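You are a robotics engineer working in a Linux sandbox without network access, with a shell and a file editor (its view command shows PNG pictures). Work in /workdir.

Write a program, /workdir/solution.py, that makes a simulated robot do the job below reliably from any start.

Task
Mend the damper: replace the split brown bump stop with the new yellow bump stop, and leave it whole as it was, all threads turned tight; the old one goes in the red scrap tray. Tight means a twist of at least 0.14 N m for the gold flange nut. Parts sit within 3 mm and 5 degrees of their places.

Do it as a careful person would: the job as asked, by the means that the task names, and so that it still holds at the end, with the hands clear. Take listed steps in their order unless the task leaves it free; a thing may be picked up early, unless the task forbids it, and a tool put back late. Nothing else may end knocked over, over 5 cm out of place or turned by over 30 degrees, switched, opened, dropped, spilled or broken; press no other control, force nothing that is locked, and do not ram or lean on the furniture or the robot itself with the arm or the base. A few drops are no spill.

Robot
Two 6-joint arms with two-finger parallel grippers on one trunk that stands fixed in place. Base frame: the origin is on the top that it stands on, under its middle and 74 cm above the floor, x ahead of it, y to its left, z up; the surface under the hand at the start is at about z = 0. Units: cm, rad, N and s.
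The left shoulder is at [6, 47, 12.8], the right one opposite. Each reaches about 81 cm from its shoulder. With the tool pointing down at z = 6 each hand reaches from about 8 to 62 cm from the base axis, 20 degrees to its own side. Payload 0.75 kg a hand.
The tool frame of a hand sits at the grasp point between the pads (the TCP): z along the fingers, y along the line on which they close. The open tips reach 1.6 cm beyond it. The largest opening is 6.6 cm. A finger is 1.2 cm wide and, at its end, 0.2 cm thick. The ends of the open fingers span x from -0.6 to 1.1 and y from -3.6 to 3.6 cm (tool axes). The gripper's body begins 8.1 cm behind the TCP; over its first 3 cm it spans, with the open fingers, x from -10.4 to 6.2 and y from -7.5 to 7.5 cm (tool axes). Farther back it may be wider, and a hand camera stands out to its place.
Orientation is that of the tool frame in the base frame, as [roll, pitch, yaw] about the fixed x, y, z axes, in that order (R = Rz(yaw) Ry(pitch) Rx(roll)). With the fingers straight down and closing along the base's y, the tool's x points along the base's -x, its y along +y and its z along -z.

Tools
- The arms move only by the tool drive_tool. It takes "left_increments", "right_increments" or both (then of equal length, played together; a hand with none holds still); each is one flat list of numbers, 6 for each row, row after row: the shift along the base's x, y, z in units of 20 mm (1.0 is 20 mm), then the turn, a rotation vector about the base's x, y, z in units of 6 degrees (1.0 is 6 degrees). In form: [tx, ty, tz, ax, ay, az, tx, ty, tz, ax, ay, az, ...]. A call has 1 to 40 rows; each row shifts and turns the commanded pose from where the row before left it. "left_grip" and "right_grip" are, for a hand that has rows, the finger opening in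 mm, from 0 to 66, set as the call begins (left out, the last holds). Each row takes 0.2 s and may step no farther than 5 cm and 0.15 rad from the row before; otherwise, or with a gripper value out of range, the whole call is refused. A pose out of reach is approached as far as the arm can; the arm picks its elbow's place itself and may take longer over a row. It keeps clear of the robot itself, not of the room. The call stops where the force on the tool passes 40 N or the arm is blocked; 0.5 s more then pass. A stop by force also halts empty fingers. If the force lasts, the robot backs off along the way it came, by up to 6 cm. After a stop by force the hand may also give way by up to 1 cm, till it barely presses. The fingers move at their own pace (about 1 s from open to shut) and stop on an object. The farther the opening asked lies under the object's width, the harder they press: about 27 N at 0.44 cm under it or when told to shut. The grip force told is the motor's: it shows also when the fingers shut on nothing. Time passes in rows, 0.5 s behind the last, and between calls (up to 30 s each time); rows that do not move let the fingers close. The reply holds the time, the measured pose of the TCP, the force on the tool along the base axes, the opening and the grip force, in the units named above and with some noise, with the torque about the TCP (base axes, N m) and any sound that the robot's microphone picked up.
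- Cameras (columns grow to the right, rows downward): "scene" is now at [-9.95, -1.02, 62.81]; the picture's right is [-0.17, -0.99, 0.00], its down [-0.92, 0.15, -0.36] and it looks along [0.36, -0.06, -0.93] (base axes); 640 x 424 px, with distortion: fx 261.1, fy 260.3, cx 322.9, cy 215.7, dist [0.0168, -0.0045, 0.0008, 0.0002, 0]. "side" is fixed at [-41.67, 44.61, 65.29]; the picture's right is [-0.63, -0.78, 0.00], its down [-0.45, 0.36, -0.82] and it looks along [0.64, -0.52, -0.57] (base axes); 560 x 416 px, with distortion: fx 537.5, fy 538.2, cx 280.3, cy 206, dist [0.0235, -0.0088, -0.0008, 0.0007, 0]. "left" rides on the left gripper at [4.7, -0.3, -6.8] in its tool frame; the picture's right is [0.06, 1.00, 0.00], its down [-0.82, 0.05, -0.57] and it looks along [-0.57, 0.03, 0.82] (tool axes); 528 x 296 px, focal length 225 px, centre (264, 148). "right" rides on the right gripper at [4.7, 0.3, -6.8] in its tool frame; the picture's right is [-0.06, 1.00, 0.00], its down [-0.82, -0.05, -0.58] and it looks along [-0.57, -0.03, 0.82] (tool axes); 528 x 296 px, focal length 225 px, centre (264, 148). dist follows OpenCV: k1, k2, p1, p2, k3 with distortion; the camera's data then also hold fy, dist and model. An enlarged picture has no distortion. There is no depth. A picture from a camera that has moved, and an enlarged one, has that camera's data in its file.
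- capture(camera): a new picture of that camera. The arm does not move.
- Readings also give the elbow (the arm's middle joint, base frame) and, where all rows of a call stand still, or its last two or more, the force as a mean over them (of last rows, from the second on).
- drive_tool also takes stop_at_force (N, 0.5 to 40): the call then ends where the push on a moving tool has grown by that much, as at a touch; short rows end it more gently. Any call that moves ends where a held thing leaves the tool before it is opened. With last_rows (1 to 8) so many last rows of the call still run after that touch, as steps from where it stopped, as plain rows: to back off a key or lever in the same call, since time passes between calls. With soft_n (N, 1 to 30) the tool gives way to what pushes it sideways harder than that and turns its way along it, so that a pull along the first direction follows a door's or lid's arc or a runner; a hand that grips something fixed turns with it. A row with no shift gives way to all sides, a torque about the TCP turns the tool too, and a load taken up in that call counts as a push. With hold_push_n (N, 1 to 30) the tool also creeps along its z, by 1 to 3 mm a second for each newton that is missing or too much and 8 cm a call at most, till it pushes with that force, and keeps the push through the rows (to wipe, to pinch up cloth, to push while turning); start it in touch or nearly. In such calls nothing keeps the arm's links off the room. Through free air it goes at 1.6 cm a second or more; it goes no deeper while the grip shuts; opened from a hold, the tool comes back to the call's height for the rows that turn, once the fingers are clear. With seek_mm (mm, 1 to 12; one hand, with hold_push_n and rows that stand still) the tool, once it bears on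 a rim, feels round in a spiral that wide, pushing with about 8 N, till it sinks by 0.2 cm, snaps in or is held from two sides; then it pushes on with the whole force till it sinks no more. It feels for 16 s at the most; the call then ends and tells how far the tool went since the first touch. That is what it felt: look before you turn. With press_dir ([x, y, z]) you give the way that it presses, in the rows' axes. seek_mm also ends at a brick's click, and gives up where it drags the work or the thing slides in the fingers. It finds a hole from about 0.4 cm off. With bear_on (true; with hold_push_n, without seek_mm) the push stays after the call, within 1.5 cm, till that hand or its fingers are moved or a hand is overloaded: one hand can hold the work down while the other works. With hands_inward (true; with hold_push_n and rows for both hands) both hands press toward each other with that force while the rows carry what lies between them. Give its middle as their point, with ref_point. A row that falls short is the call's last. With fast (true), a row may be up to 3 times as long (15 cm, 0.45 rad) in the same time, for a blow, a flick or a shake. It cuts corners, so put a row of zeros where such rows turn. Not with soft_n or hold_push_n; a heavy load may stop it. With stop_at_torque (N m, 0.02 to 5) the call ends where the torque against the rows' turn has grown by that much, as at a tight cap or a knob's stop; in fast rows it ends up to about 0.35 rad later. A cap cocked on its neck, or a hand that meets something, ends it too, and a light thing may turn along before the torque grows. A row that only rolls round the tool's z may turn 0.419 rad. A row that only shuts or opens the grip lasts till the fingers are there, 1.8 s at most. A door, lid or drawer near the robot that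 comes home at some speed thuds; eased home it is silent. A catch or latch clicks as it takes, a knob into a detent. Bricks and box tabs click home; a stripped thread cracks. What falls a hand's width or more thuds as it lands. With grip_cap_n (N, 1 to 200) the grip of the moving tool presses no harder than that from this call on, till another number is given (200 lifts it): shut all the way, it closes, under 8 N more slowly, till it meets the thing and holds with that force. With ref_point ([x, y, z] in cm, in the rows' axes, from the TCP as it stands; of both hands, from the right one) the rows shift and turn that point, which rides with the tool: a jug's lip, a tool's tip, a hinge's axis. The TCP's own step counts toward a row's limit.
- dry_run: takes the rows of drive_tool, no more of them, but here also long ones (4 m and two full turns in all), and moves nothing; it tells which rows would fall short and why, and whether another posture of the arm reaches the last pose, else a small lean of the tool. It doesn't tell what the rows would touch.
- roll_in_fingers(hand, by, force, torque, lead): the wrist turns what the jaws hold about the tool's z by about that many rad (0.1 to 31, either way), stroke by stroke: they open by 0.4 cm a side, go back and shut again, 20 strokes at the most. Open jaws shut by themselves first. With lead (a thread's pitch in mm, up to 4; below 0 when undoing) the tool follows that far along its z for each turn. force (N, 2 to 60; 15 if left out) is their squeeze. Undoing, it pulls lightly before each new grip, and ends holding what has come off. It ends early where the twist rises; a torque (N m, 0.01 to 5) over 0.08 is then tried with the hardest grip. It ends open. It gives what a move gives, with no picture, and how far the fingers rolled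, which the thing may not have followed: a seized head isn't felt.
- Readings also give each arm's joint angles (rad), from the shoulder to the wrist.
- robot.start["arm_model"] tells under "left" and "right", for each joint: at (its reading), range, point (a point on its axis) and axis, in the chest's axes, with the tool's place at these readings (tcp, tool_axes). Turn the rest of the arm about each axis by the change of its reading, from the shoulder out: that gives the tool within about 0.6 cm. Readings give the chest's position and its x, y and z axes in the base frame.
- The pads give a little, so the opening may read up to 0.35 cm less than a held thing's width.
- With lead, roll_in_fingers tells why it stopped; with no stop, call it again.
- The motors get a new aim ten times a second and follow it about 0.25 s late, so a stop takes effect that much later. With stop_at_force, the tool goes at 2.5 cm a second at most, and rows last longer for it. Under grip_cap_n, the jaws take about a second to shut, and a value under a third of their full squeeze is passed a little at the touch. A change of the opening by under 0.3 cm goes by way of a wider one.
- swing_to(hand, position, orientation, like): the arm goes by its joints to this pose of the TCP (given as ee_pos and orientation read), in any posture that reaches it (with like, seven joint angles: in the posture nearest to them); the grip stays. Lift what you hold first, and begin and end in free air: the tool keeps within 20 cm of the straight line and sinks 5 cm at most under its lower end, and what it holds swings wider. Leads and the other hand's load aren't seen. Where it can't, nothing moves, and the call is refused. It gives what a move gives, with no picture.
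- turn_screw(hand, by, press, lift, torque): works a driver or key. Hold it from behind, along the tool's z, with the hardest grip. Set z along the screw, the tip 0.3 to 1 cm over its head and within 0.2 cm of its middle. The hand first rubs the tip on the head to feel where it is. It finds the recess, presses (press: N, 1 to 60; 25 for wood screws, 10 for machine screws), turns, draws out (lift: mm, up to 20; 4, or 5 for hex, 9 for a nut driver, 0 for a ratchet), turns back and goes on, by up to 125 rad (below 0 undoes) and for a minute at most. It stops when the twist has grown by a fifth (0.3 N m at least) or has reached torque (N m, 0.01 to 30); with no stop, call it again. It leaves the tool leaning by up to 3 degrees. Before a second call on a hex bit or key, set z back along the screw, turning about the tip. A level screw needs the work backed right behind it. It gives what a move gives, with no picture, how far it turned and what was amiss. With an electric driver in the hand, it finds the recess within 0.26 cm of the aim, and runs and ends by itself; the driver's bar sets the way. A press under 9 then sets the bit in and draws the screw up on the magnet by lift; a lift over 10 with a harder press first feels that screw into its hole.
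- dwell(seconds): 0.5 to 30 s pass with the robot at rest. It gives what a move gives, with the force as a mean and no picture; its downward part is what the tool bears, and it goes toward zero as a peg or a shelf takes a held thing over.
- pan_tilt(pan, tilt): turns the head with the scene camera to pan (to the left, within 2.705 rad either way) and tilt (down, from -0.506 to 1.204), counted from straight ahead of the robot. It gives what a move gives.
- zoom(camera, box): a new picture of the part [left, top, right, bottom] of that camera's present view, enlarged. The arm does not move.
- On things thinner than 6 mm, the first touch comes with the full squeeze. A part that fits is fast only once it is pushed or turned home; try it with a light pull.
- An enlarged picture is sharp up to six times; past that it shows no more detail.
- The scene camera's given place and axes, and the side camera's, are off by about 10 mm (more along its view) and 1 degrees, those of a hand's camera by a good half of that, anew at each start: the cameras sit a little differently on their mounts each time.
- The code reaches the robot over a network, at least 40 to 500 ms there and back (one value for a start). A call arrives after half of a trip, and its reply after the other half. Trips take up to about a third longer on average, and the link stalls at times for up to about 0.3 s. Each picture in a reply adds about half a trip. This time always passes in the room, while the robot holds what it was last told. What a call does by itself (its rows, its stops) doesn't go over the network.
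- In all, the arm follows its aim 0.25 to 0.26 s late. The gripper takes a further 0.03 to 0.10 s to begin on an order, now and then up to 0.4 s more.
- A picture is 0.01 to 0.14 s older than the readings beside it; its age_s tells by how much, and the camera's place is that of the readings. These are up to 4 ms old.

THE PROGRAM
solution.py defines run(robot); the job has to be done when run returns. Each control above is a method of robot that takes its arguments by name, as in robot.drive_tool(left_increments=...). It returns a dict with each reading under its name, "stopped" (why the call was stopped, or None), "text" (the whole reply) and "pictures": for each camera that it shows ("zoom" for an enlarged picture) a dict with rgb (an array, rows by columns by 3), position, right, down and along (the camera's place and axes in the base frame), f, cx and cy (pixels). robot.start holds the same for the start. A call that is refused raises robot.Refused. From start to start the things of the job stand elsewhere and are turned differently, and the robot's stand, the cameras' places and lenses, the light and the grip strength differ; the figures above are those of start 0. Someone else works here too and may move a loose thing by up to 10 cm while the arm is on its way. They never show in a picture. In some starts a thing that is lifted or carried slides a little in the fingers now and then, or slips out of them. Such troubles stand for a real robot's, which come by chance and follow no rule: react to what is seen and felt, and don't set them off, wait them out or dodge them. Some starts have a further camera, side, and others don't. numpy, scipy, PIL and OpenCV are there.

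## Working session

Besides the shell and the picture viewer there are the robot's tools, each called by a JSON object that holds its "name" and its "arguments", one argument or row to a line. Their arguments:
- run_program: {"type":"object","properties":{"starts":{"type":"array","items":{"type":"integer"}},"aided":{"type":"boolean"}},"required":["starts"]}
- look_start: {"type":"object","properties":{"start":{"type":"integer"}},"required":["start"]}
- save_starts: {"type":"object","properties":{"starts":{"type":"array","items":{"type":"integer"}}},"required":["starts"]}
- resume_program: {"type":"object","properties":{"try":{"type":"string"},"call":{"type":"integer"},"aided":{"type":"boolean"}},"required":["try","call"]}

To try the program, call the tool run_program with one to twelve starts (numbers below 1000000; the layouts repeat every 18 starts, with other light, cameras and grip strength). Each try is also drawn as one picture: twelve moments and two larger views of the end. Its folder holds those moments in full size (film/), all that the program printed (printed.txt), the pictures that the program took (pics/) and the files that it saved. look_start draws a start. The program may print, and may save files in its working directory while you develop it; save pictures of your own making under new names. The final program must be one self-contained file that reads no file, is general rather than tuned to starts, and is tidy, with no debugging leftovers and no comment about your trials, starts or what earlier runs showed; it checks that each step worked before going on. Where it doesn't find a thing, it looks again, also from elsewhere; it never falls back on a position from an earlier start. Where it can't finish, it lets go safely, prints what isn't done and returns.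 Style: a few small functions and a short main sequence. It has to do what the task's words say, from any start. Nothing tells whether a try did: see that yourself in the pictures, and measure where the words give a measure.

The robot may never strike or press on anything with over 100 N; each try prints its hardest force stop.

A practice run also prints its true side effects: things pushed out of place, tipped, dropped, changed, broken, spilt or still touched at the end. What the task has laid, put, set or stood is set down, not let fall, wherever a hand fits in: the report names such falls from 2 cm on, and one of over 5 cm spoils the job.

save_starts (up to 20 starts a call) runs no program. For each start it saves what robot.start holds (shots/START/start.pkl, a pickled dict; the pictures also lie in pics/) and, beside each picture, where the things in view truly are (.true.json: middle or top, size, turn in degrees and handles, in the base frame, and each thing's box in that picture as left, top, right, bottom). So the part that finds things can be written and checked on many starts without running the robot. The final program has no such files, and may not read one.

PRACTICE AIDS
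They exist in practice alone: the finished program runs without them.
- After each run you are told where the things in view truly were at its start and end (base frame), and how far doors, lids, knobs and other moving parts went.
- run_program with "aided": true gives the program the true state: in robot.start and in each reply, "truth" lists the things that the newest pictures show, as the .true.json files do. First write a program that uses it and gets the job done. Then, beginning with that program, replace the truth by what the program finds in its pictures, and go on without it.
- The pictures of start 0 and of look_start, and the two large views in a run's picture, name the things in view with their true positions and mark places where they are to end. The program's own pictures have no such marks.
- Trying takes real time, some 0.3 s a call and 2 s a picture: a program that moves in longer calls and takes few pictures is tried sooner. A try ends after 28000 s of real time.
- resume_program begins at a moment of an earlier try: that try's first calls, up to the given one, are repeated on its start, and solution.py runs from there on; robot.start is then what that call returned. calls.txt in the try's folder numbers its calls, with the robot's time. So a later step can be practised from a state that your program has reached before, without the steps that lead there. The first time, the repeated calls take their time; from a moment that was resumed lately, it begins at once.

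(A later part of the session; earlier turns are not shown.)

```bash
cd /workdir && cat src/f_*.py src/g_*.py
```

```text
# ---------------------------------------------------------------- the damper and its parts

# Where the fingers take a part: the height on its axis, how far that lies ahead of the TCP,
# the width there, and the turns about its axis at which they fit.
Grip = namedtuple("Grip", "height ahead width yaws")
ANY_YAW = range(0, 360, 15)


class Part:
    """A part of the damper: how it looks, where it sits on the rod and how the fingers take it."""

    def __init__(self, name, shape, colour, *, seat, height, span, period, grips, rests, slack):
        self.name, self.shape, self.colour = name, shape, colour
        self.seat, self.height, self.span = seat, height, span      # span: its largest radius
        self.period = period        # the turn after which it looks the same; 0 if it is round
        self.grips = grips          # for when it is upright, and for when it is not
        self.rests = rests          # the tilts at which it lies still
        self.slack = slack          # from how far beyond such a tilt it settles into it
        self.place = rise(seat)     # its pose on the damper
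        self.at = None              # its pose where it was last seen on the bench

    def middle(self, at):
        return carry(at, UP * self.height / 2)

    def grip_for(self, at):
        return self.grips[int(slant(at) > 40)]

    def resting(self, bench, turn):
        """Its pose when, turned so, it touches the bench over the origin of a frame on it."""
        lowest = np.vstack(bodies(self.shape, turn))[:, 2].min()
        return bench @ pose(-np.r_[self.middle(turn)[:2], lowest]) @ turn

    def fit(self, view, guess, reach, tilt=1.5, any_turn=False):
        turns = np.arange(-self.period / 2, self.period / 2, 10) if any_turn and self.period else (0,)
        return locate(view, self.shape, guess, reach, min(reach, 1.5), turns, tilt, 10 if self.period else 0.1)

    def sight(self, view, guess, reach, **options):
        at, support = self.fit(view, guess, reach, **options)
        if support < SURE:
            raise Trouble(f"the {self.name} is not where it should be")
        return at

    def identify(self, view, bench, reach):
        """Its pose if it lies, in any way, within `reach` of the origin of a frame on the bench; else None."""
        best = (SURE, None)
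        for tilt in self.rests:
            yaws = range(0, 360 if tilt % 180 else self.period or 1, 10)
            guesses = [self.resting(bench, spin(yaw) @ tip(tilt)) for yaw in yaws]
            start = self.middle(guesses[0])

            def grounded(at):
                return view.on_level(view.pixel(self.middle(at)), start[2])

            shift = grounded(match(view, self.shape, guesses, reach)) - start
            at = match(view, self.shape, [nudged(guess, shift) for guess in guesses], 0.8)
            at, support = refine(view, self.shape, at, 4 if tilt else 1.5, 10 if self.period else 0.1)
            shift = grounded(at) - self.middle(at)
            score = support + 0.1 * (tilt == 0 and support > SURE)
            if score > best[0] and norm(shift) < 0.1 * norm(view.eye - start):
                best = (score, nudged(at, shift))
        return best[1]


class Damper:
    """The stand and the parts on it, the topmost first. Each hand has its own idea of where it is."""

    def __init__(self, parts):
        self.parts, self.frames = list(parts), {}

    def shape(self, without=None):
        layers = [(blank(part.shape) if part is without or part.shape is nut_shape else part.shape, part.place)
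                  for part in self.parts]
        top = max([part.seat + part.height for part in self.parts], default=1.8)
        rod = [(rod_shape(top), np.eye(4))] if top < ROD_TIP - 0.5 else []
        return stack(*rod, *layers, (foot_shape, np.eye(4)))

    def sight(self, hand, reach=0.8, tilt=1.5, without=None):
        """Look where the damper stands; gives the picture."""
        frame, shape = self.frames[hand], self.shape(without)
        view = hand.look(carry(frame, UP * 7), 5.5 + reach)
        if reach > 2:
            frame, reach, tilt = locate(view, shape, frame, reach, 2.0)[0], 1.2, 6
        frame, support = locate(view, shape, frame, reach, reach / 2, (-5, 0, 5) if tilt > 3 else (0,), tilt, 2 * tilt)
        if support < SURE:
            raise Trouble(f"the {hand.side} hand does not see the damper")
        self.frames[hand] = frame
        return view

    def meet(self, hand, lookout):
        """A thorough sight of the damper, which also shows how far the hand's readings are off the level."""
        for reach in (5, 2.5):
            hand.travel(self.frames[hand] @ lookout, 0.5)
            self.sight(hand, reach)
        hand.level = self.frames[hand] @ spin(-heading(self.frames[hand]))
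        hand.level[:2, 3] = 0

    def inspect(self, hand, part):
        """Measure how high and how turned a part sits on the rod."""
        view, frame = self.sight(hand, without=part), self.frames[hand]
        at = inv(frame) @ part.sight(view, frame @ part.place, reach=0.6, tilt=0.4, any_turn=part.period < 90)
        eye, middle = carry(inv(frame), view.eye), part.middle(at)
        on_axis = eye - (middle - eye) * (eye[:2] @ (middle - eye)[:2]) / norm((middle - eye)[:2]) ** 2
        part.place = rise(on_axis[2] - part.height / 2) @ spin(heading(at))

    def recheck(self, hand, part):
        """See afresh whether a part is on the rod, and where."""
        frame, part.at = self.frames[hand], None
        self.parts = [other for other in self.parts if other is not part]
        hand.travel(frame @ rise(CLEAR + 3) @ DOWN, 0.5)
        view = hand.look(carry(frame, UP * 7), 7)
        for height in np.arange(part.seat, ROD_TIP, 1.5):
            at, support = part.fit(view, frame @ rise(height), 1.5, any_turn=True)
            place = inv(frame) @ at
            if support > 0.75 and norm(place[:2, 3]) < 1.3 and part.seat - 1 < place[2, 3] < ROD_TIP + 1:
                part.place = rise(place[2, 3]) @ spin(heading(place))
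                self.parts.insert(0, part)
                self.sight(hand, 1.8)
                return self.inspect(hand, part)


# ---------------------------------------------------------------- handling the parts

PITCH = 0.15            # of the rod's thread
ON_TIP = 11.35          # the height of the nut when it lies free on the rod's tip
MIDDLE = np.array([18.0, 0.0, 0.0])
POLE = np.vstack([ring(5, 9, count=12)] + [ring(2.5, z, (2 - z / 4.5, 0), count=8) for z in range(12, 36, 3)])


class Bench:
    """The robot at its bench: what is where, and how to move a part from place to place."""

    def __init__(self, robot):
        self.head, self.left, self.right = Head(robot), Hand(robot, "left"), Hand(robot, "right")
        stop = dict(seat=1.8, height=5.5, span=2.3, period=0, rests=(0, 79, 180), slack=12,
                    grips=(Grip(4.5, 0.2, 4.6, ANY_YAW), Grip(4.4, 0.8, 4.6, ANY_YAW)))
        self.old = Part("brown stop", stop_shape, "brown", **stop)
        self.new = Part("yellow stop", stop_shape, "yellow", **stop)
        self.mount = Part("mount", mount_shape, "pale", seat=8.0, height=2.4, span=5.6, period=180, rests=(0, 180),
                          slack=80, grips=(Grip(1.6, 1.0, 4.8, (0, 180)), Grip(0.4, 0.7, 5.2, (90, 270))))
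        self.nut = Part("nut", nut_shape, "yellow", seat=10.4, height=1.1, span=1.1, period=60, rests=(0, 107, 180),
                        slack=45, grips=(Grip(0.8, 1.25, 1.7, range(0, 360, 60)), Grip(0.1, 1.1, 2.2, ANY_YAW)))
        self.damper = Damper([self.nut, self.mount, self.old])
        self.tray = self.backdrop = None

    def other(self, hand):
        return self.left if hand is self.right else self.right

    def eyes(self):
        """Cameras to search with: the head's first, then each hand's from several places."""
        yield self.head
        for hand in (self.right, self.left):
            hand.go_home()
        yield self.head
        for hand in (self.right, self.left):
            for x, y, yaw in ((14, 14, 0), (24, 20, 90), (24, 12, 170), (20, 10, -90), (14, 0, 0)):
                side = np.sign(hand.shoulder[1])
                hand.travel(pose((x, y * side, 25)) @ spin(yaw * side) @ DOWN, 2)
                yield hand
            hand.go_home()

    def search(self, name, colour, z, radius, span, identify):
        """Look for a patch of colour in whose close-up `identify` finds a pose."""
        for eye in self.eyes():
            for spot in spots(eye.look(MIDDLE, 32), colour, z, radius, span):
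                at = identify(eye.look(spot, span + 4), spot)
                if at is not None:
                    return at
        raise Trouble(f"the {name} is nowhere to be seen")

    def find_damper(self):
        def identify(view, spot):
            at, support = locate(view, damper.shape(), pose(spot * FLAT), 3, 0, range(-90, 90, 15), 2)
            return pose(view.on_level(view.pixel(at[:3, 3]), 0)) @ spin(heading(at)) if support > SURE else None

        damper = self.damper
        seen = damper.frames[self.right] = self.search("damper", "pale", 5, 4, 7.5, identify)
        damper.meet(self.right, rise(22) @ DOWN)
        true = damper.frames[self.right]
        self.head.calibrate(carry(seen, UP * 9), carry(true, UP * 9))
        damper.frames[self.left] = pose(carry(true, UP * 9) * FLAT) @ spin(heading(true))

    def find(self, part):
        part.at = self.search(part.name, part.colour, part.height * 0.6, part.grips[0].width / 2, part.span + 1,
                              lambda view, spot: part.identify(view, self.right.bench(spot), 2.5))

    def find_tray(self):
        for eye in self.eyes():
            tray = red_tray(eye.look(MIDDLE, 32))
            if tray is not None:
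                self.tray = tray
                return
        raise Trouble("the red tray is nowhere to be seen")

    def obstacles(self, hand, part):
        """Points on everything that a hand has to keep clear of while it works on a part."""
        things = [POLE, self.backdrop, *bodies(tray_shape, self.tray)]
        for other in (self.old, self.new, self.mount, self.nut):
            if other is not part and other.at is not None:
                things += [body[::6] for body in bodies(other.shape, other.at)]
        if part not in self.damper.parts:
            things += [body[::1 + len(body) // 24] for body in bodies(self.damper.shape(), self.damper.frames[hand])]
        return np.vstack(things)

    def free_spot(self, hand, then=None):
        """A place with room on the bench, near the damper, that this hand reaches and `then` another."""
        def away(point):
            return norm(GRID - point[:2], axis=2)

        room, damper = room_on_bench(self.head.look(MIDDLE, 32)), away(self.damper.frames[hand][:3, 3])
        cost = 0.2 * damper - np.minimum(room, 10) + 3 * np.maximum(hand.load.span + 2 - room, 0)
        cost += np.maximum(16 - damper, 0) + np.maximum(18 - away(np.zeros(2)), 0) + np.maximum(5 - GRID[..., 0], 0)
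        for each in {hand, then or hand}:
            off = abs(away(each.shoulder) - 38)
            cost += 0.3 * np.maximum(off - 8, 0) + 3 * np.maximum(off - 15, 0)
        return hand.bench(np.r_[GRID[np.unravel_index(cost.argmin(), cost.shape)], 0])

    def choose_grasp(self, hand, part, at):
        """The tool's pose on a part, as nearly from the part's top as there is room for, and its cost."""
        grip, around, options = part.grip_for(at), self.obstacles(hand, part), []
        for yaw, lean in product(grip.yaws, range(-180, 180, 5)):
            grasp = spin(yaw) @ rise(grip.height) @ tip(lean) @ DOWN @ rise(-grip.ahead)
            tool = at @ grasp
            if slant(tool @ DOWN) < (55 if slant(at) > 40 else 40):
                lopsided = max(0, abs(tool[2, 1]) - 0.12)
                options.append((grasp, abs(lean) + 1000 * lopsided + hand.awkwardness(tool, grip.width + 2, around)))
        return min(options, key=lambda option: option[1])

    def choose_rest(self, hand, spot):
        """The pose to set the held part down in: as near to upright as the hand can turn it there."""
        part, around, options = hand.load, self.obstacles(hand, hand.load), []
        hinge = unit(hand.held[1, :3] * FLAT)
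        for rest, off, way in product(part.rests, range(0, part.slack + 1, 4), (1, -1)):
            at = part.resting(np.eye(4), pose(turn=hinge * np.radians(way * (rest + off))))
            if slant(at @ inv(hand.held) @ DOWN) < 75:
                for goal in (spot @ spin(yaw) @ at for yaw in ANY_YAW):
                    cost = hand.awkwardness(goal @ inv(hand.held), hand.grip.width + 1.6, around)
                    options.append((goal, 4 * rest + 3 * off + cost))
        return min(options, key=lambda option: option[1])[0]

    def lift(self, hand, part):
        """Take hold of a part that lies on the bench."""
        self.other(hand).go_home()
        hand.open(part.span * 2 + 1.6)
        hand.travel(part.at @ self.choose_grasp(hand, part, part.at)[0] @ rise(-9), 0.5)
        self.survey(hand, part, part.at, 3)
        grasp = self.choose_grasp(hand, part, part.at)[0]
        for back, reach in ((8, 2), (4.5, 1.2), (1.5, 1)):
            hand.travel(part.at @ grasp @ rise(-back), 0.3)
            part.at = part.sight(hand.look(part.middle(part.at), part.span + 2), part.at, reach)
        hand.move(part.at @ grasp, 0.12, pace=1)
        hand.close_on(part, part.at)
        part.at = None

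    def survey(self, hand, part, guess, reach):
        """See how a part lies on the bench near a pose."""
        middle = part.middle(guess)
        part.at = part.identify(hand.look(middle, part.span + reach + 1), hand.bench(middle), reach)
        if part.at is None:
            raise Trouble(f"the {part.name} is not where it should be")

    def set_down(self, hand, spot):
        """Lower the held part till it rests on a spot, let go, and see how it lies."""
        part = hand.load
        for height in (8, 3):
            goal = self.choose_rest(hand, spot)
            hand.travel(nudged(goal, UP * height) @ inv(hand.held), 0.5)
            hand.check_load()
        for _ in range(6):
            if hand.press(-UP) < 0.1:
                break
        at = hand.tool @ hand.held
        if hand.lowest(hand.tool) > spot[2, 3] + 2:
            raise Trouble(f"something is in the way of the {part.name}")
        if part is self.mount and 20 < slant(goal) < 100:
            self.ease_over(hand, at)
        hand.let_go()
        hand.drive(hand.tool[:3, 2] * -6)
        self.survey(hand, part, nudged(at, (hand.tool @ rise(6) @ hand.held - at)[:3, 3]), 2)

    def ease_over(self, hand, at):
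        """With a light grip, let a part that stands on one end swing down flat between the fingers."""
        radius, away, hand.load = hand.load.span, -unit(at[:3, 2] * FLAT), None
        tilts = np.radians(np.linspace(slant(at), 12, 6))
        hand.drive(rest=4, grip_cap_n=5)
        for a, b in zip(tilts, tilts[1:]):
            arc = radius * (1.3 * away * (np.cos(b) - np.cos(a)) + UP * (np.sin(b) - np.sin(a)))
            hand.drive(np.r_[arc, np.cross(away, UP) * (a - b) * 0.6], pace=0.3)
        hand.drive(grip_cap_n=200)

    def fetch(self, hand, part):
        """Get a part from the bench into a hand, if need be after righting it or bringing it into reach."""
        for _ in range(5):
            if part.at is None:
                self.find(part)
            helper = min((hand, self.other(hand)),
                         key=lambda each: self.choose_grasp(each, part, part.at)[1] + 500 * (each is not hand))
            self.lift(helper, part)
            if helper is hand and (part is self.old or slant(DOWN @ hand.held) < (4 if part is self.nut else 13)):
                return
            helper.travel(nudged(helper.tool, UP * 6))
            self.set_down(helper, self.free_spot(helper, then=hand))
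        raise Trouble(f"the {part.name} cannot be taken upright")

    def take_off(self, hand, part):
        """Draw a part off the rod."""
        damper = self.damper
        self.other(hand).go_home()
        grasp = part.place @ self.choose_grasp(hand, part, damper.frames[hand] @ part.place)[0]
        hand.open(WIDE)
        damper.meet(hand, grasp @ rise(min(grasp[2, 3] - 19, -8)))
        for back, reach in ((5, 1.0), (2, 1.0)):
            hand.move(damper.frames[hand] @ grasp @ rise(-back), 0.15 + back / 15, pace=1)
            damper.sight(hand, reach)
        hand.move(damper.frames[hand] @ grasp, 0.15, pace=1)
        hand.close_on(part, damper.frames[hand] @ part.place)
        damper.parts.remove(part)
        hand.drive(UP * (CLEAR - 1 - part.place[2, 3]), pace=0.5, soft_n=2)

    def put_on(self, hand, part):
        """Thread the held part onto the rod and lower it as far as it goes."""
        damper, end = self.damper, ON_TIP if part is self.nut else part.seat

        def place():
            return inv(damper.frames[hand]) @ hand.tool @ hand.held

        def centred(height):
            return damper.frames[hand] @ rise(height) @ spin(yaw) @ inv(hand.held)

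        hand.travel(damper.frames[hand] @ rise(CLEAR + (DOWN @ hand.held)[2, 3] * -1) @ DOWN, 0.5)
        self.check_hold(hand)
        damper.sight(hand, 1.8, tilt=2.5)
        if part is self.nut:
            hand.roll(-WRIST - hand.wrist)
        yaw = heading(place()) - (wrap(heading(place()), 180) if part is self.mount else 0)
        for _ in range(4):
            hand.move(centred(ROD_TIP + 0.7), 0.1, pace=1)
            self.check_hold(hand)
            damper.sight(hand, tilt=1)
            if norm(place()[:2, 3]) < 0.13:
                break
        stalls = 0
        while stalls < 3:
            sunk = hand.press(-UP, 6, 1.6, gap(hand.tool, centred(place()[2, 3])))
            if sunk < 0.3 and place()[2, 3] > end + 0.35:
                self.check_hold(hand)
            if sunk < 0.3 and place()[2, 3] > end + 0.35:
                stalls += 1
                hand.press(-UP, 6, 4, seek_mm=3)
            damper.sight(hand, tilt=0.5)
            if sunk < 0.1 and place()[2, 3] < end + 0.35:
                part.place = rise(place()[2, 3]) @ spin(heading(place()))
                return
        raise Trouble(f"the {part.name} does not go onto the rod")

    def check_hold(self, hand):
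        """Make sure that the held part sits well enough in the fingers to go onto the rod."""
        offset, tilt = (0.3, 7) if hand.load is self.nut else (2, 20)
        if not hand.check_load() or norm(hand.held[:2, 3]) > offset or slant(DOWN @ hand.held) > tilt:
            raise Trouble(f"the {hand.load.name} has slid in the fingers")
```

```bash
cd /workdir && cat src/h_*.py; cat dev/trace.py; cat dev/build.sh; cat dev/dbg.py; cat dev/t7.py; cat dev/dv.py
```

```text
# ---------------------------------------------------------------- the job

TIGHT, FIRM = 0.155, 0.18   # the least twist (N m) that is accepted, and the twist aimed at
TRIES = 6


class Job(Bench):
    """The work on the nut, and the steps of the job."""

    def over_nut(self):
        hand, damper = self.right, self.damper
        hand.open(2.8)
        for height in (9, 5):
            hand.travel(damper.frames[hand] @ rise(self.nut.place[2, 3] + height) @ DOWN, 0.3)
            damper.sight(hand, 1.8)
        damper.inspect(hand, self.nut)

    def grip_nut(self, way):
        """Take the nut on the rod by its flats, with the wrist wound back for a stroke (1 tightens, -1 undoes)."""
        hand, nut, grip = self.right, self.nut, self.nut.grips[0]
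        hand.open(2.8)
        for looks in range(5):
            at = self.damper.frames[hand] @ nut.place
            now = heading(inv(at) @ hand.tool @ DOWN)
            yaw = way * 60 * ((way * now + np.degrees(WRIST + way * hand.wrist) + 4) // 60)
            goal = at @ spin(yaw) @ rise(grip.height + grip.ahead) @ DOWN
            if looks and norm(gap(hand.tool, goal)[:3] * [1, 1, 0.7]) < 0.15 and abs(now - yaw) < 3:
                break
            if abs(now - yaw) > 10:
                hand.roll(np.radians(now - yaw))
            hand.move(goal, 0.1, pace=1)
            self.damper.inspect(hand, nut)
        hand.drive(rest=4, opening=0)
        if not hand.holds(grip):
            raise Trouble("the fingers missed the nut")

    def stroke(self, way, **options):
        """Turn the gripped nut as far as the wrist goes; tells whether it was stopped."""
        hand, before = self.right, self.right.wrist
        stopped = hand.roll(way * WRIST - before, **options)
        angle = hand.wrist - before
        height = np.clip(self.nut.place[2, 3] - PITCH * angle / 2 / np.pi, self.nut.seat, ON_TIP)
        self.nut.place = rise(height) @ spin(heading(self.nut.place) - np.degrees(angle))
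        return stopped

    def unscrew(self):
        """Undo the nut till a light pull takes it off the rod."""
        hand, nut = self.right, self.nut
        self.over_nut()
        for _ in range(14):
            self.grip_nut(-1)
            self.stroke(-1)
            if nut.place[2, 3] > ON_TIP - 0.1 and hand.press(UP) > 0.7:
                hand.close_on(nut, hand.tool @ rise(nut.grips[0].height + nut.grips[0].ahead) @ DOWN)
                return self.damper.parts.remove(nut)
        raise Trouble("the nut does not come off")

    def start_nut(self):
        """Give the nut on the rod's tip its first turn, and feel that the thread has caught."""
        self.stroke(1, hold_push_n=3, press_dir=[0, 0, -1])
        if self.right.press(UP, seconds=1.6) > 0.6:
            raise Trouble("the nut has not caught the thread")

    def tighten(self):
        """Run the nut down, then turn it on in small steps till the twist, less the wrist's own, is enough."""
        hand, nut, idle = self.right, self.nut, [0.03]
        for _ in range(16):
            self.grip_nut(1)
            if not self.stroke(1, swing=0.15, stop_at_torque=0.07):
                idle.append(hand.twist)
            elif nut.place[2, 3] > nut.seat + 0.25:
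                self.stroke(-1)
            else:
                twists, peak = [0, 0], 0
                while peak < FIRM and hand.wrist < WRIST and hand.holds(nut.grips[0]):
                    hand.roll(0.04, rest=4)
                    twists.append(hand.twist - max(np.median(idle), 0.02))
                    peak = max(peak, np.median(twists[-3:]))
                if peak >= TIGHT:
                    return
        raise Trouble("the nut does not get tight")

    def pick(self, hand, part):
        """Get a part into a hand, from wherever it is."""
        if part not in self.damper.parts:
            self.fetch(hand, part)
        elif part is self.nut:
            self.unscrew()
        else:
            self.take_off(hand, part)

    def fitted(self, part, degrees=2):
        """Whether a part was last seen in its place, or for the nut, on its thread."""
        if part not in self.damper.parts or part is self.nut:
            return part in self.damper.parts and part.place[2, 3] < ON_TIP - 0.08
        askew = abs(wrap(heading(part.place), 180)) if part is self.mount else 0
        return abs(part.place[2, 3] - part.seat) < 0.6 and askew < degrees

    def in_tray(self, part):
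        if part in self.damper.parts:
            return False
        self.find_tray()
        if part.at is None:
            self.find(part)
        return np.all(np.abs(carry(inv(self.tray), part.middle(part.at))[:2]) < np.array(TRAY_SIZE) / 2 - 1)

    def tray_floor(self, hand):
        """Go over the tray, and see from there where the middle of its floor is."""
        guess = hand.bench(self.tray[:3, 3]) @ spin(heading(self.tray))
        goal = self.choose_rest(hand, guess)
        hand.travel(nudged(goal, UP * CLEAR) @ inv(hand.held))
        view = hand.look(guess[:3, 3], 16)
        at, support = locate(view, tray_shape, guess, 4.5, 0, (-4, 0, 4))
        if support < 0.5:
            raise Trouble("the tray is not where it should be")
        return hand.bench(view.on_level(view.pixel(carry(at, UP * TRAY_RIM)), guess[2, 3] + TRAY_RIM)) @ rise(TRAY_FLOOR)

    def look_around(self, part):
        for hand in (self.left, self.right):
            hand.calibrate()
        self.backdrop = things_behind(self.head.look(MIDDLE, 32), MIDDLE[0] + 8)
        self.find_damper()
        self.right.go_home()
        self.find_tray()
        self.find(part)

    def lay_aside(self, part):
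        self.pick(self.right, part)
        self.set_down(self.right, self.free_spot(self.right))

    def scrap(self, part):
        if not self.in_tray(part):
            self.pick(self.left, part)
            self.set_down(self.left, self.tray_floor(self.left))
            self.left.go_home()
        if not self.in_tray(part):
            raise Trouble(f"the {part.name} is not in the tray")

    def refit(self, part):
        hand = self.right
        if not self.fitted(part):
            self.pick(hand, part)
            self.put_on(hand, part)
            if part is self.nut:
                self.start_nut()
            self.damper.parts.insert(0, part)
            hand.let_go()
            hand.move(self.damper.frames[hand] @ rise(CLEAR + 1) @ spin(heading(hand.tool @ DOWN)) @ DOWN, 0.5, pace=1)
            self.damper.inspect(hand, part)
        if not self.fitted(part):
            raise Trouble(f"the {part.name} is not in its place")
        if part is not self.nut:
            part.place = rise(part.seat)

    def screw_on(self, nut):
        self.refit(nut)
        self.over_nut()
        self.tighten()
        self.right.let_go()
        self.right.drive(UP * 5)
        self.over_nut()
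        if nut.place[2, 3] > nut.seat + 0.25:
            raise Trouble("the nut is not on its seat")
        self.damper.inspect(self.right, self.mount)
        if not self.fitted(self.mount, degrees=5):
            print("Not done: the mount has turned out of its place under the nut.")

    def draw_back(self):
        """Raise the hands, and set down what they hold."""
        for hand in (self.left, self.right):
            if not hand.load:
                hand.let_go()
            hand.drive(UP * max(CLEAR - hand.lowest(hand.tool), 0), pace=1, soft_n=3)
            if hand.load:
                self.set_down(hand, self.free_spot(hand))
            hand.go_home()

    def attempt(self, step, part):
        """Do a step; after a trouble, draw back, see anew where the part is, and try again."""
        for tried in range(TRIES):
            try:
                if tried:
                    self.draw_back()
                if tried and step != self.look_around:
                    self.right.open(WIDE)
                    self.damper.recheck(self.right, part)
                step(part)
                return True
            except (Trouble, self.right.robot.Refused) as trouble:
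                print(f"{step.__name__}: {trouble}")
        return False


def run(robot):
    job = Job(robot)
    steps = [(job.look_around, job.new), (job.lay_aside, job.nut), (job.lay_aside, job.mount), (job.scrap, job.old),
             (job.refit, job.new), (job.refit, job.mount), (job.screw_on, job.nut)]
    while steps and job.attempt(*steps[0]):
        steps.pop(0)
    for step, part in steps:
        print(f"Not done: {step.__name__.replace('_', ' ')} ({part.name})")
    try:
        job.draw_back()
    except (Trouble, robot.Refused) as trouble:
        print(f"Not done: drawing the hands back ({trouble})")

# ---- dev tracing: wraps the finished classes
import pickle, time, traceback
np.set_printoptions(precision=2, suppress=True, linewidth=200)
def deg(g): return np.r_[g[:3], np.degrees(g[3:])]
_S = dict(n=0, k=0, t=0, truth={}, job=None)
class _Robot:
    def __init__(self, robot): self._r, self.start, self.Refused = robot, robot.start, robot.Refused; self.note(robot.start)
    def note(self, r):
        _S['t'] = r.get('time', _S['t'])
        for t in r.get('truth', []) or []: _S['truth'][t['name']] = t
        if r.get('stopped'): log('STOP', r['stopped'][:110], r['left_ee_pos'], r['right_ee_pos'])
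        for l in r.get('text', '').split('\n'):
            if 'sound' in l or 'heard' in l: log('SOUND', l)
    def __getattr__(self, k):
        f = getattr(self._r, k)
        def call(**a):
            r = f(**a); _S['n'] += 1; self.note(r); return r
        return call
_log = open('trace.txt', 'w', buffering=1)
def log(*a): print(f"[{_S['n']} {_S['t']:.0f}s]", *a, file=_log)
def tr(): return {k.split()[-3 if 'bump' in k else -1]: (t['centre'], t['yaw'], t['tilt']) for k, t in _S['truth'].items() if any(w in k for w in ('nut', 'mount', 'bump'))}
_locate = locate
def locate(view, shape, guess, reach, *a, **k):
    at, s = _locate(view, shape, guess, reach, *a, **k); _S['k'] += 1
    im = view.rgb[:, :, ::-1].copy()
    for u in view.edges(shape, at)[1]: cv2.circle(im, tuple((u * 16).astype(int)), 12, (255, 0, 255), -1, shift=4)
    cv2.putText(im, f"{_S['k']} {s:.2f}", (4, im.shape[0] - 6), 0, .6, (255, 255, 255), 2); cv2.imwrite(f"fit_{_S['k']:03d}.jpg", im)
    log(f"   fit{_S['k']} {getattr(shape, '__name__', '')[:5]} {s:.2f}", deg(gap(guess, at))); return at, s
def _wrap(cls, name, after=None):
    f = getattr(cls, name)
    def g(self, *a, **k):
        what = ' '.join(getattr(x, 'name', None) or getattr(x, 'side', None) or '' for x in a)
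        if after is None: log('>', name, what)
        try: r = f(self, *a, **k)
        except Trouble as e: log('TROUBLE in', name, what, e); raise
        if after: log('  ', name, what, *after(self, r, *a))
        return r
    g.__name__ = name
    setattr(cls, name, g)
for _n in [n for n in vars(Job) if callable(getattr(Job, n)) and n[0] != '_' and n not in ('eyes', 'on_bench', 'choose_grasp', 'grip_nut', 'stroke', 'free_spot', 'recover', 'attempt')]: _wrap(Job, _n)
_wrap(Job, 'recover', lambda s, r, p: ([q.name for q in s.damper.parts], tr()))
_wrap(Job, 'grip_nut', lambda s, r, w: (round(r, 2), round(heading(s.nut.place)), 'open', s.right.reading('opening'), s.right.reading('gripper_force'), 'q7', s.right.wrist, tr().get('nut', '')))
_wrap(Job, 'stroke', lambda s, r, w: (round(s.right.twist, 3), s.right.reading('wrist_force'), 'open', s.right.reading('opening')))
_wrap(Job, 'choose_grasp', lambda s, r, h, p, at: (deg(gap(DOWN, at @ r)),))
_wrap(Job, 'free_spot', lambda s, r, h: (r[:3, 3],))
_wrap(Hand, 'press', lambda s, r, *a: (round(r, 2), 'z', s.tool[2, 3], s.reading('wrist_force'), *((deg(gap(np.eye(4), inv(_S['job'].damper.frames[s]) @ s.tool @ s.held)),) if s.load else ())))
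_wrap(Hand, 'check_load', lambda s, r: (deg(gap(np.eye(4), DOWN @ s.held)),))
_wrap(Hand, 'close_on', lambda s, r, *a: (s.reading('opening'), s.reading('gripper_force'), deg(gap(np.eye(4), DOWN @ s.held))))
_wrap(Damper, 'inspect', lambda s, r, h, p: (round(r, 2), round(heading(p.place), 1)))
_roll = Hand.roll
def _r(self, angle, **k):
    r = _roll(self, angle, **k)
    if 0 < angle < .1: log('   step', self.wrist, round(self.twist, 3), self.reading('opening'))
    return r
Hand.roll = _r
_init = Job.__init__
def _i(self, robot): _init(self, robot); _S['job'] = self
Job.__init__ = _i
_run = run
def run(robot):
    try: _run(_Robot(robot))
    except Trouble as e: print('TROUBLE', e, _S['n'])
    except Exception: log(traceback.format_exc()); print(traceback.format_exc()[-400:])
#!/bin/bash
# build.sh [extra files] : concatenates src parts (+ experiment) into solution.py
cd /workdir; cat src/[a-y]_*.py "$@" > solution.py; python3 -m py_compile solution.py && cp solution.py dev/sol.py

import pickle
np.set_printoptions(precision=2, suppress=True, linewidth=170)
def deg(g): return np.r_[g[:3], np.degrees(g[3:])]
def truth(r, name):
    for t in r.get('truth', []):
        if t['name'] == name: return t
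def show(h, tag='', text=False):
    r = h.reply; k = h.side
    print(tag, 't', r['time'], deg(gap(DOWN, h.tool)), 'F', r[k+'_wrist_force'], 'M', r[k+'_moment'], 'open', r[k+'_opening'], r[k+'_gripper_force'], 'stop', r['stopped'])
    if text: print('   TEXT', [l for l in r['text'].split('\n') if not l.startswith(('left_', 'right_', 'chest', 'head', 'time'))])
_n = [0]; _cams = {}
def snap(view, shape, at, text=''):
    im = cv2.resize(view.rgb[:, :, ::-1], None, fx=2, fy=2, interpolation=cv2.INTER_CUBIC)
    if shape is not None:
        for u in view.edges(shape, at)[1]: cv2.circle(im, tuple((((u+.5)*2-.5)*16).astype(int)), 22, (255, 0, 255), -1, shift=4)
    cv2.putText(im, text, (6, im.shape[0]-10), 0, .8, (255, 255, 255), 2)
    _n[0] += 1; cv2.imwrite(f'fit_{_n[0]:03d}.jpg', im)
def watch(robot, point, radius=5, cam='scene'):
    if cam not in _cams: _cams[cam] = View(robot.start['pictures'][cam]) if cam in robot.start.get('pictures', {}) else View(robot.capture(camera=cam)['pictures'][cam])
    v = _cams[cam]
    r = robot.zoom(camera=cam, box=frame_for(v, np.array(point, float), radius)); snap(View(r['pictures']['zoom']), None, None, cam)
class Counting:
    """dev only: counts calls, remembers the newest truth"""
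    def __init__(self, robot, n=0): self._r, self.n, self.start, self.Refused, self.truth = robot, n, robot.start, robot.Refused, {}; self.note(robot.start)
    def note(self, r):
        for t in r.get('truth', []) or []: self.truth[t['name']] = t
    def __getattr__(self, k):
        f = getattr(self._r, k)
        def call(**a):
            r = f(**a); self.n += 1; self.note(r); return r
        return call
def tr(robot, *names):
    for n in names:
        for k, t in robot.truth.items():
            if n in k and 'centre' in t: print('      truth', n, t['centre'], t['yaw'], t['tilt'])
import os, copy
def checkpoint(robot, tag, **state):
    out = {k: ({a: b for a, b in v.__dict__.items() if a != 'robot' and not callable(b)} if hasattr(v, '__dict__') else v) for k, v in state.items()}
    pickle.dump((robot.n, out), open(f'state_{tag}.pkl', 'wb')); print('CHECKPOINT', tag, 'call', robot.n)
def restore(robot, path):
    robot.n, out = pickle.load(open(path, 'rb')); return out
def rehand(robot, d):
    h = Hand.__new__(Hand); h.__dict__.update(d); h.robot = robot; return h
from dv import *
import glob, re
def pics(run):
    """zoom pictures of a run in order, with their call numbers"""
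    calls=[l.split() for l in open(f'runs/{run}/calls.txt')]
    z=[int(c[0]) for c in calls if c[-1]=='zoom']
    fs=sorted(glob.glob(f'runs/{run}/pics/*_zoom.png'),key=lambda f:int(f.split('/')[-1].split('_')[0]))
    return dict(zip(z,fs))
class R: start=pickle.load(open('shots/0/start.pkl','rb'))
if __name__=='__main__':
    job=Job(R); ims=[]
    cases=[('020_start4',197,job.new,(-6.7,-12.9)),('020_start7',171,job.new,(9.7,-.7)),('020_start7',187,job.new,(9.7,-.7)),('020_start7',200,job.new,(9.7,-.7)),
       ('020_start4',170,job.new,(.1,-13.2)),('020_start4',165,job.new,(.1,-13.2)),('020_start4',209,job.new,(18,-10)),('020_start9',237,job.mount,(16,-27.9)),('020_start9',235,job.mount,(18,-10)),
       ('020_start11',256,job.nut,(13,-13)),('020_start10',183,job.old,(22,12)),('020_start10',187,job.old,(23,13)),('020_start9',219,job.mount,(14,-26.5))]
    items=[(pics(r)[n],p,xy) for r,n,p,xy in cases]+[('runs/015_start0/pics/323_zoom.png',job.mount,(25.7,0)),('runs/015_start0/pics/322_zoom.png',job.mount,(25.7,0))]
    import sol
    _r=sol.refine
    def rf(*a):
        at,s=_r(*a); print(f'   {slant(at):.0f}:{s:.2f} z{part.middle(at)[2]:.1f}',end=''); return at,s
    sol.refine=rf
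    for f,part,xy in items:
        v=View(loadpic(f)); t=time.time()
        at=part.identify(v,pose((*xy,0)),4)
        print('  ->',f[5:],part.name,None if at is None else (part.middle(at).round(1),round(slant(at))),f'{time.time()-t:.1f}s')
        ims.append(draw(v,part.shape,at if at is not None else pose((0,0,-999)),'',1))
    ims=[cv2.resize(i,(400,240)) for i in ims]; ims+=[ims[0]*0]*(-len(ims)%4)
    cv2.imwrite('pics/a.png',np.vstack([np.hstack(ims[i:i+4]) for i in range(0,len(ims),4)]))
import sys; sys.path.insert(0,'/workdir/dev')
from sol import *
import pickle, json, glob, time
from sheet import sheet
np.set_printoptions(precision=3,suppress=True,linewidth=170)
def loadpic(f):
    p={k:(np.array(v) if isinstance(v,list) else v) for k,v in json.load(open(f.replace('.png','.json'))).items()}
    p['rgb']=cv2.imread(f)[:,:,::-1].copy(); return p
def draw(view,shape,at,text='',k=2):
    im=cv2.resize(view.rgb[:,:,::-1],None,fx=k,fy=k,interpolation=cv2.INTER_CUBIC)
    for u in view.edges(shape,at)[1]: cv2.circle(im,tuple((((u+.5)*k-.5)*16).astype(int)),22,(255,0,255),-1,shift=4)
    cv2.putText(im,text,(6,im.shape[0]-10),0,.8,(255,255,255),2); return im
def deg(g): return np.r_[g[:3],np.degrees(g[3:])]
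```

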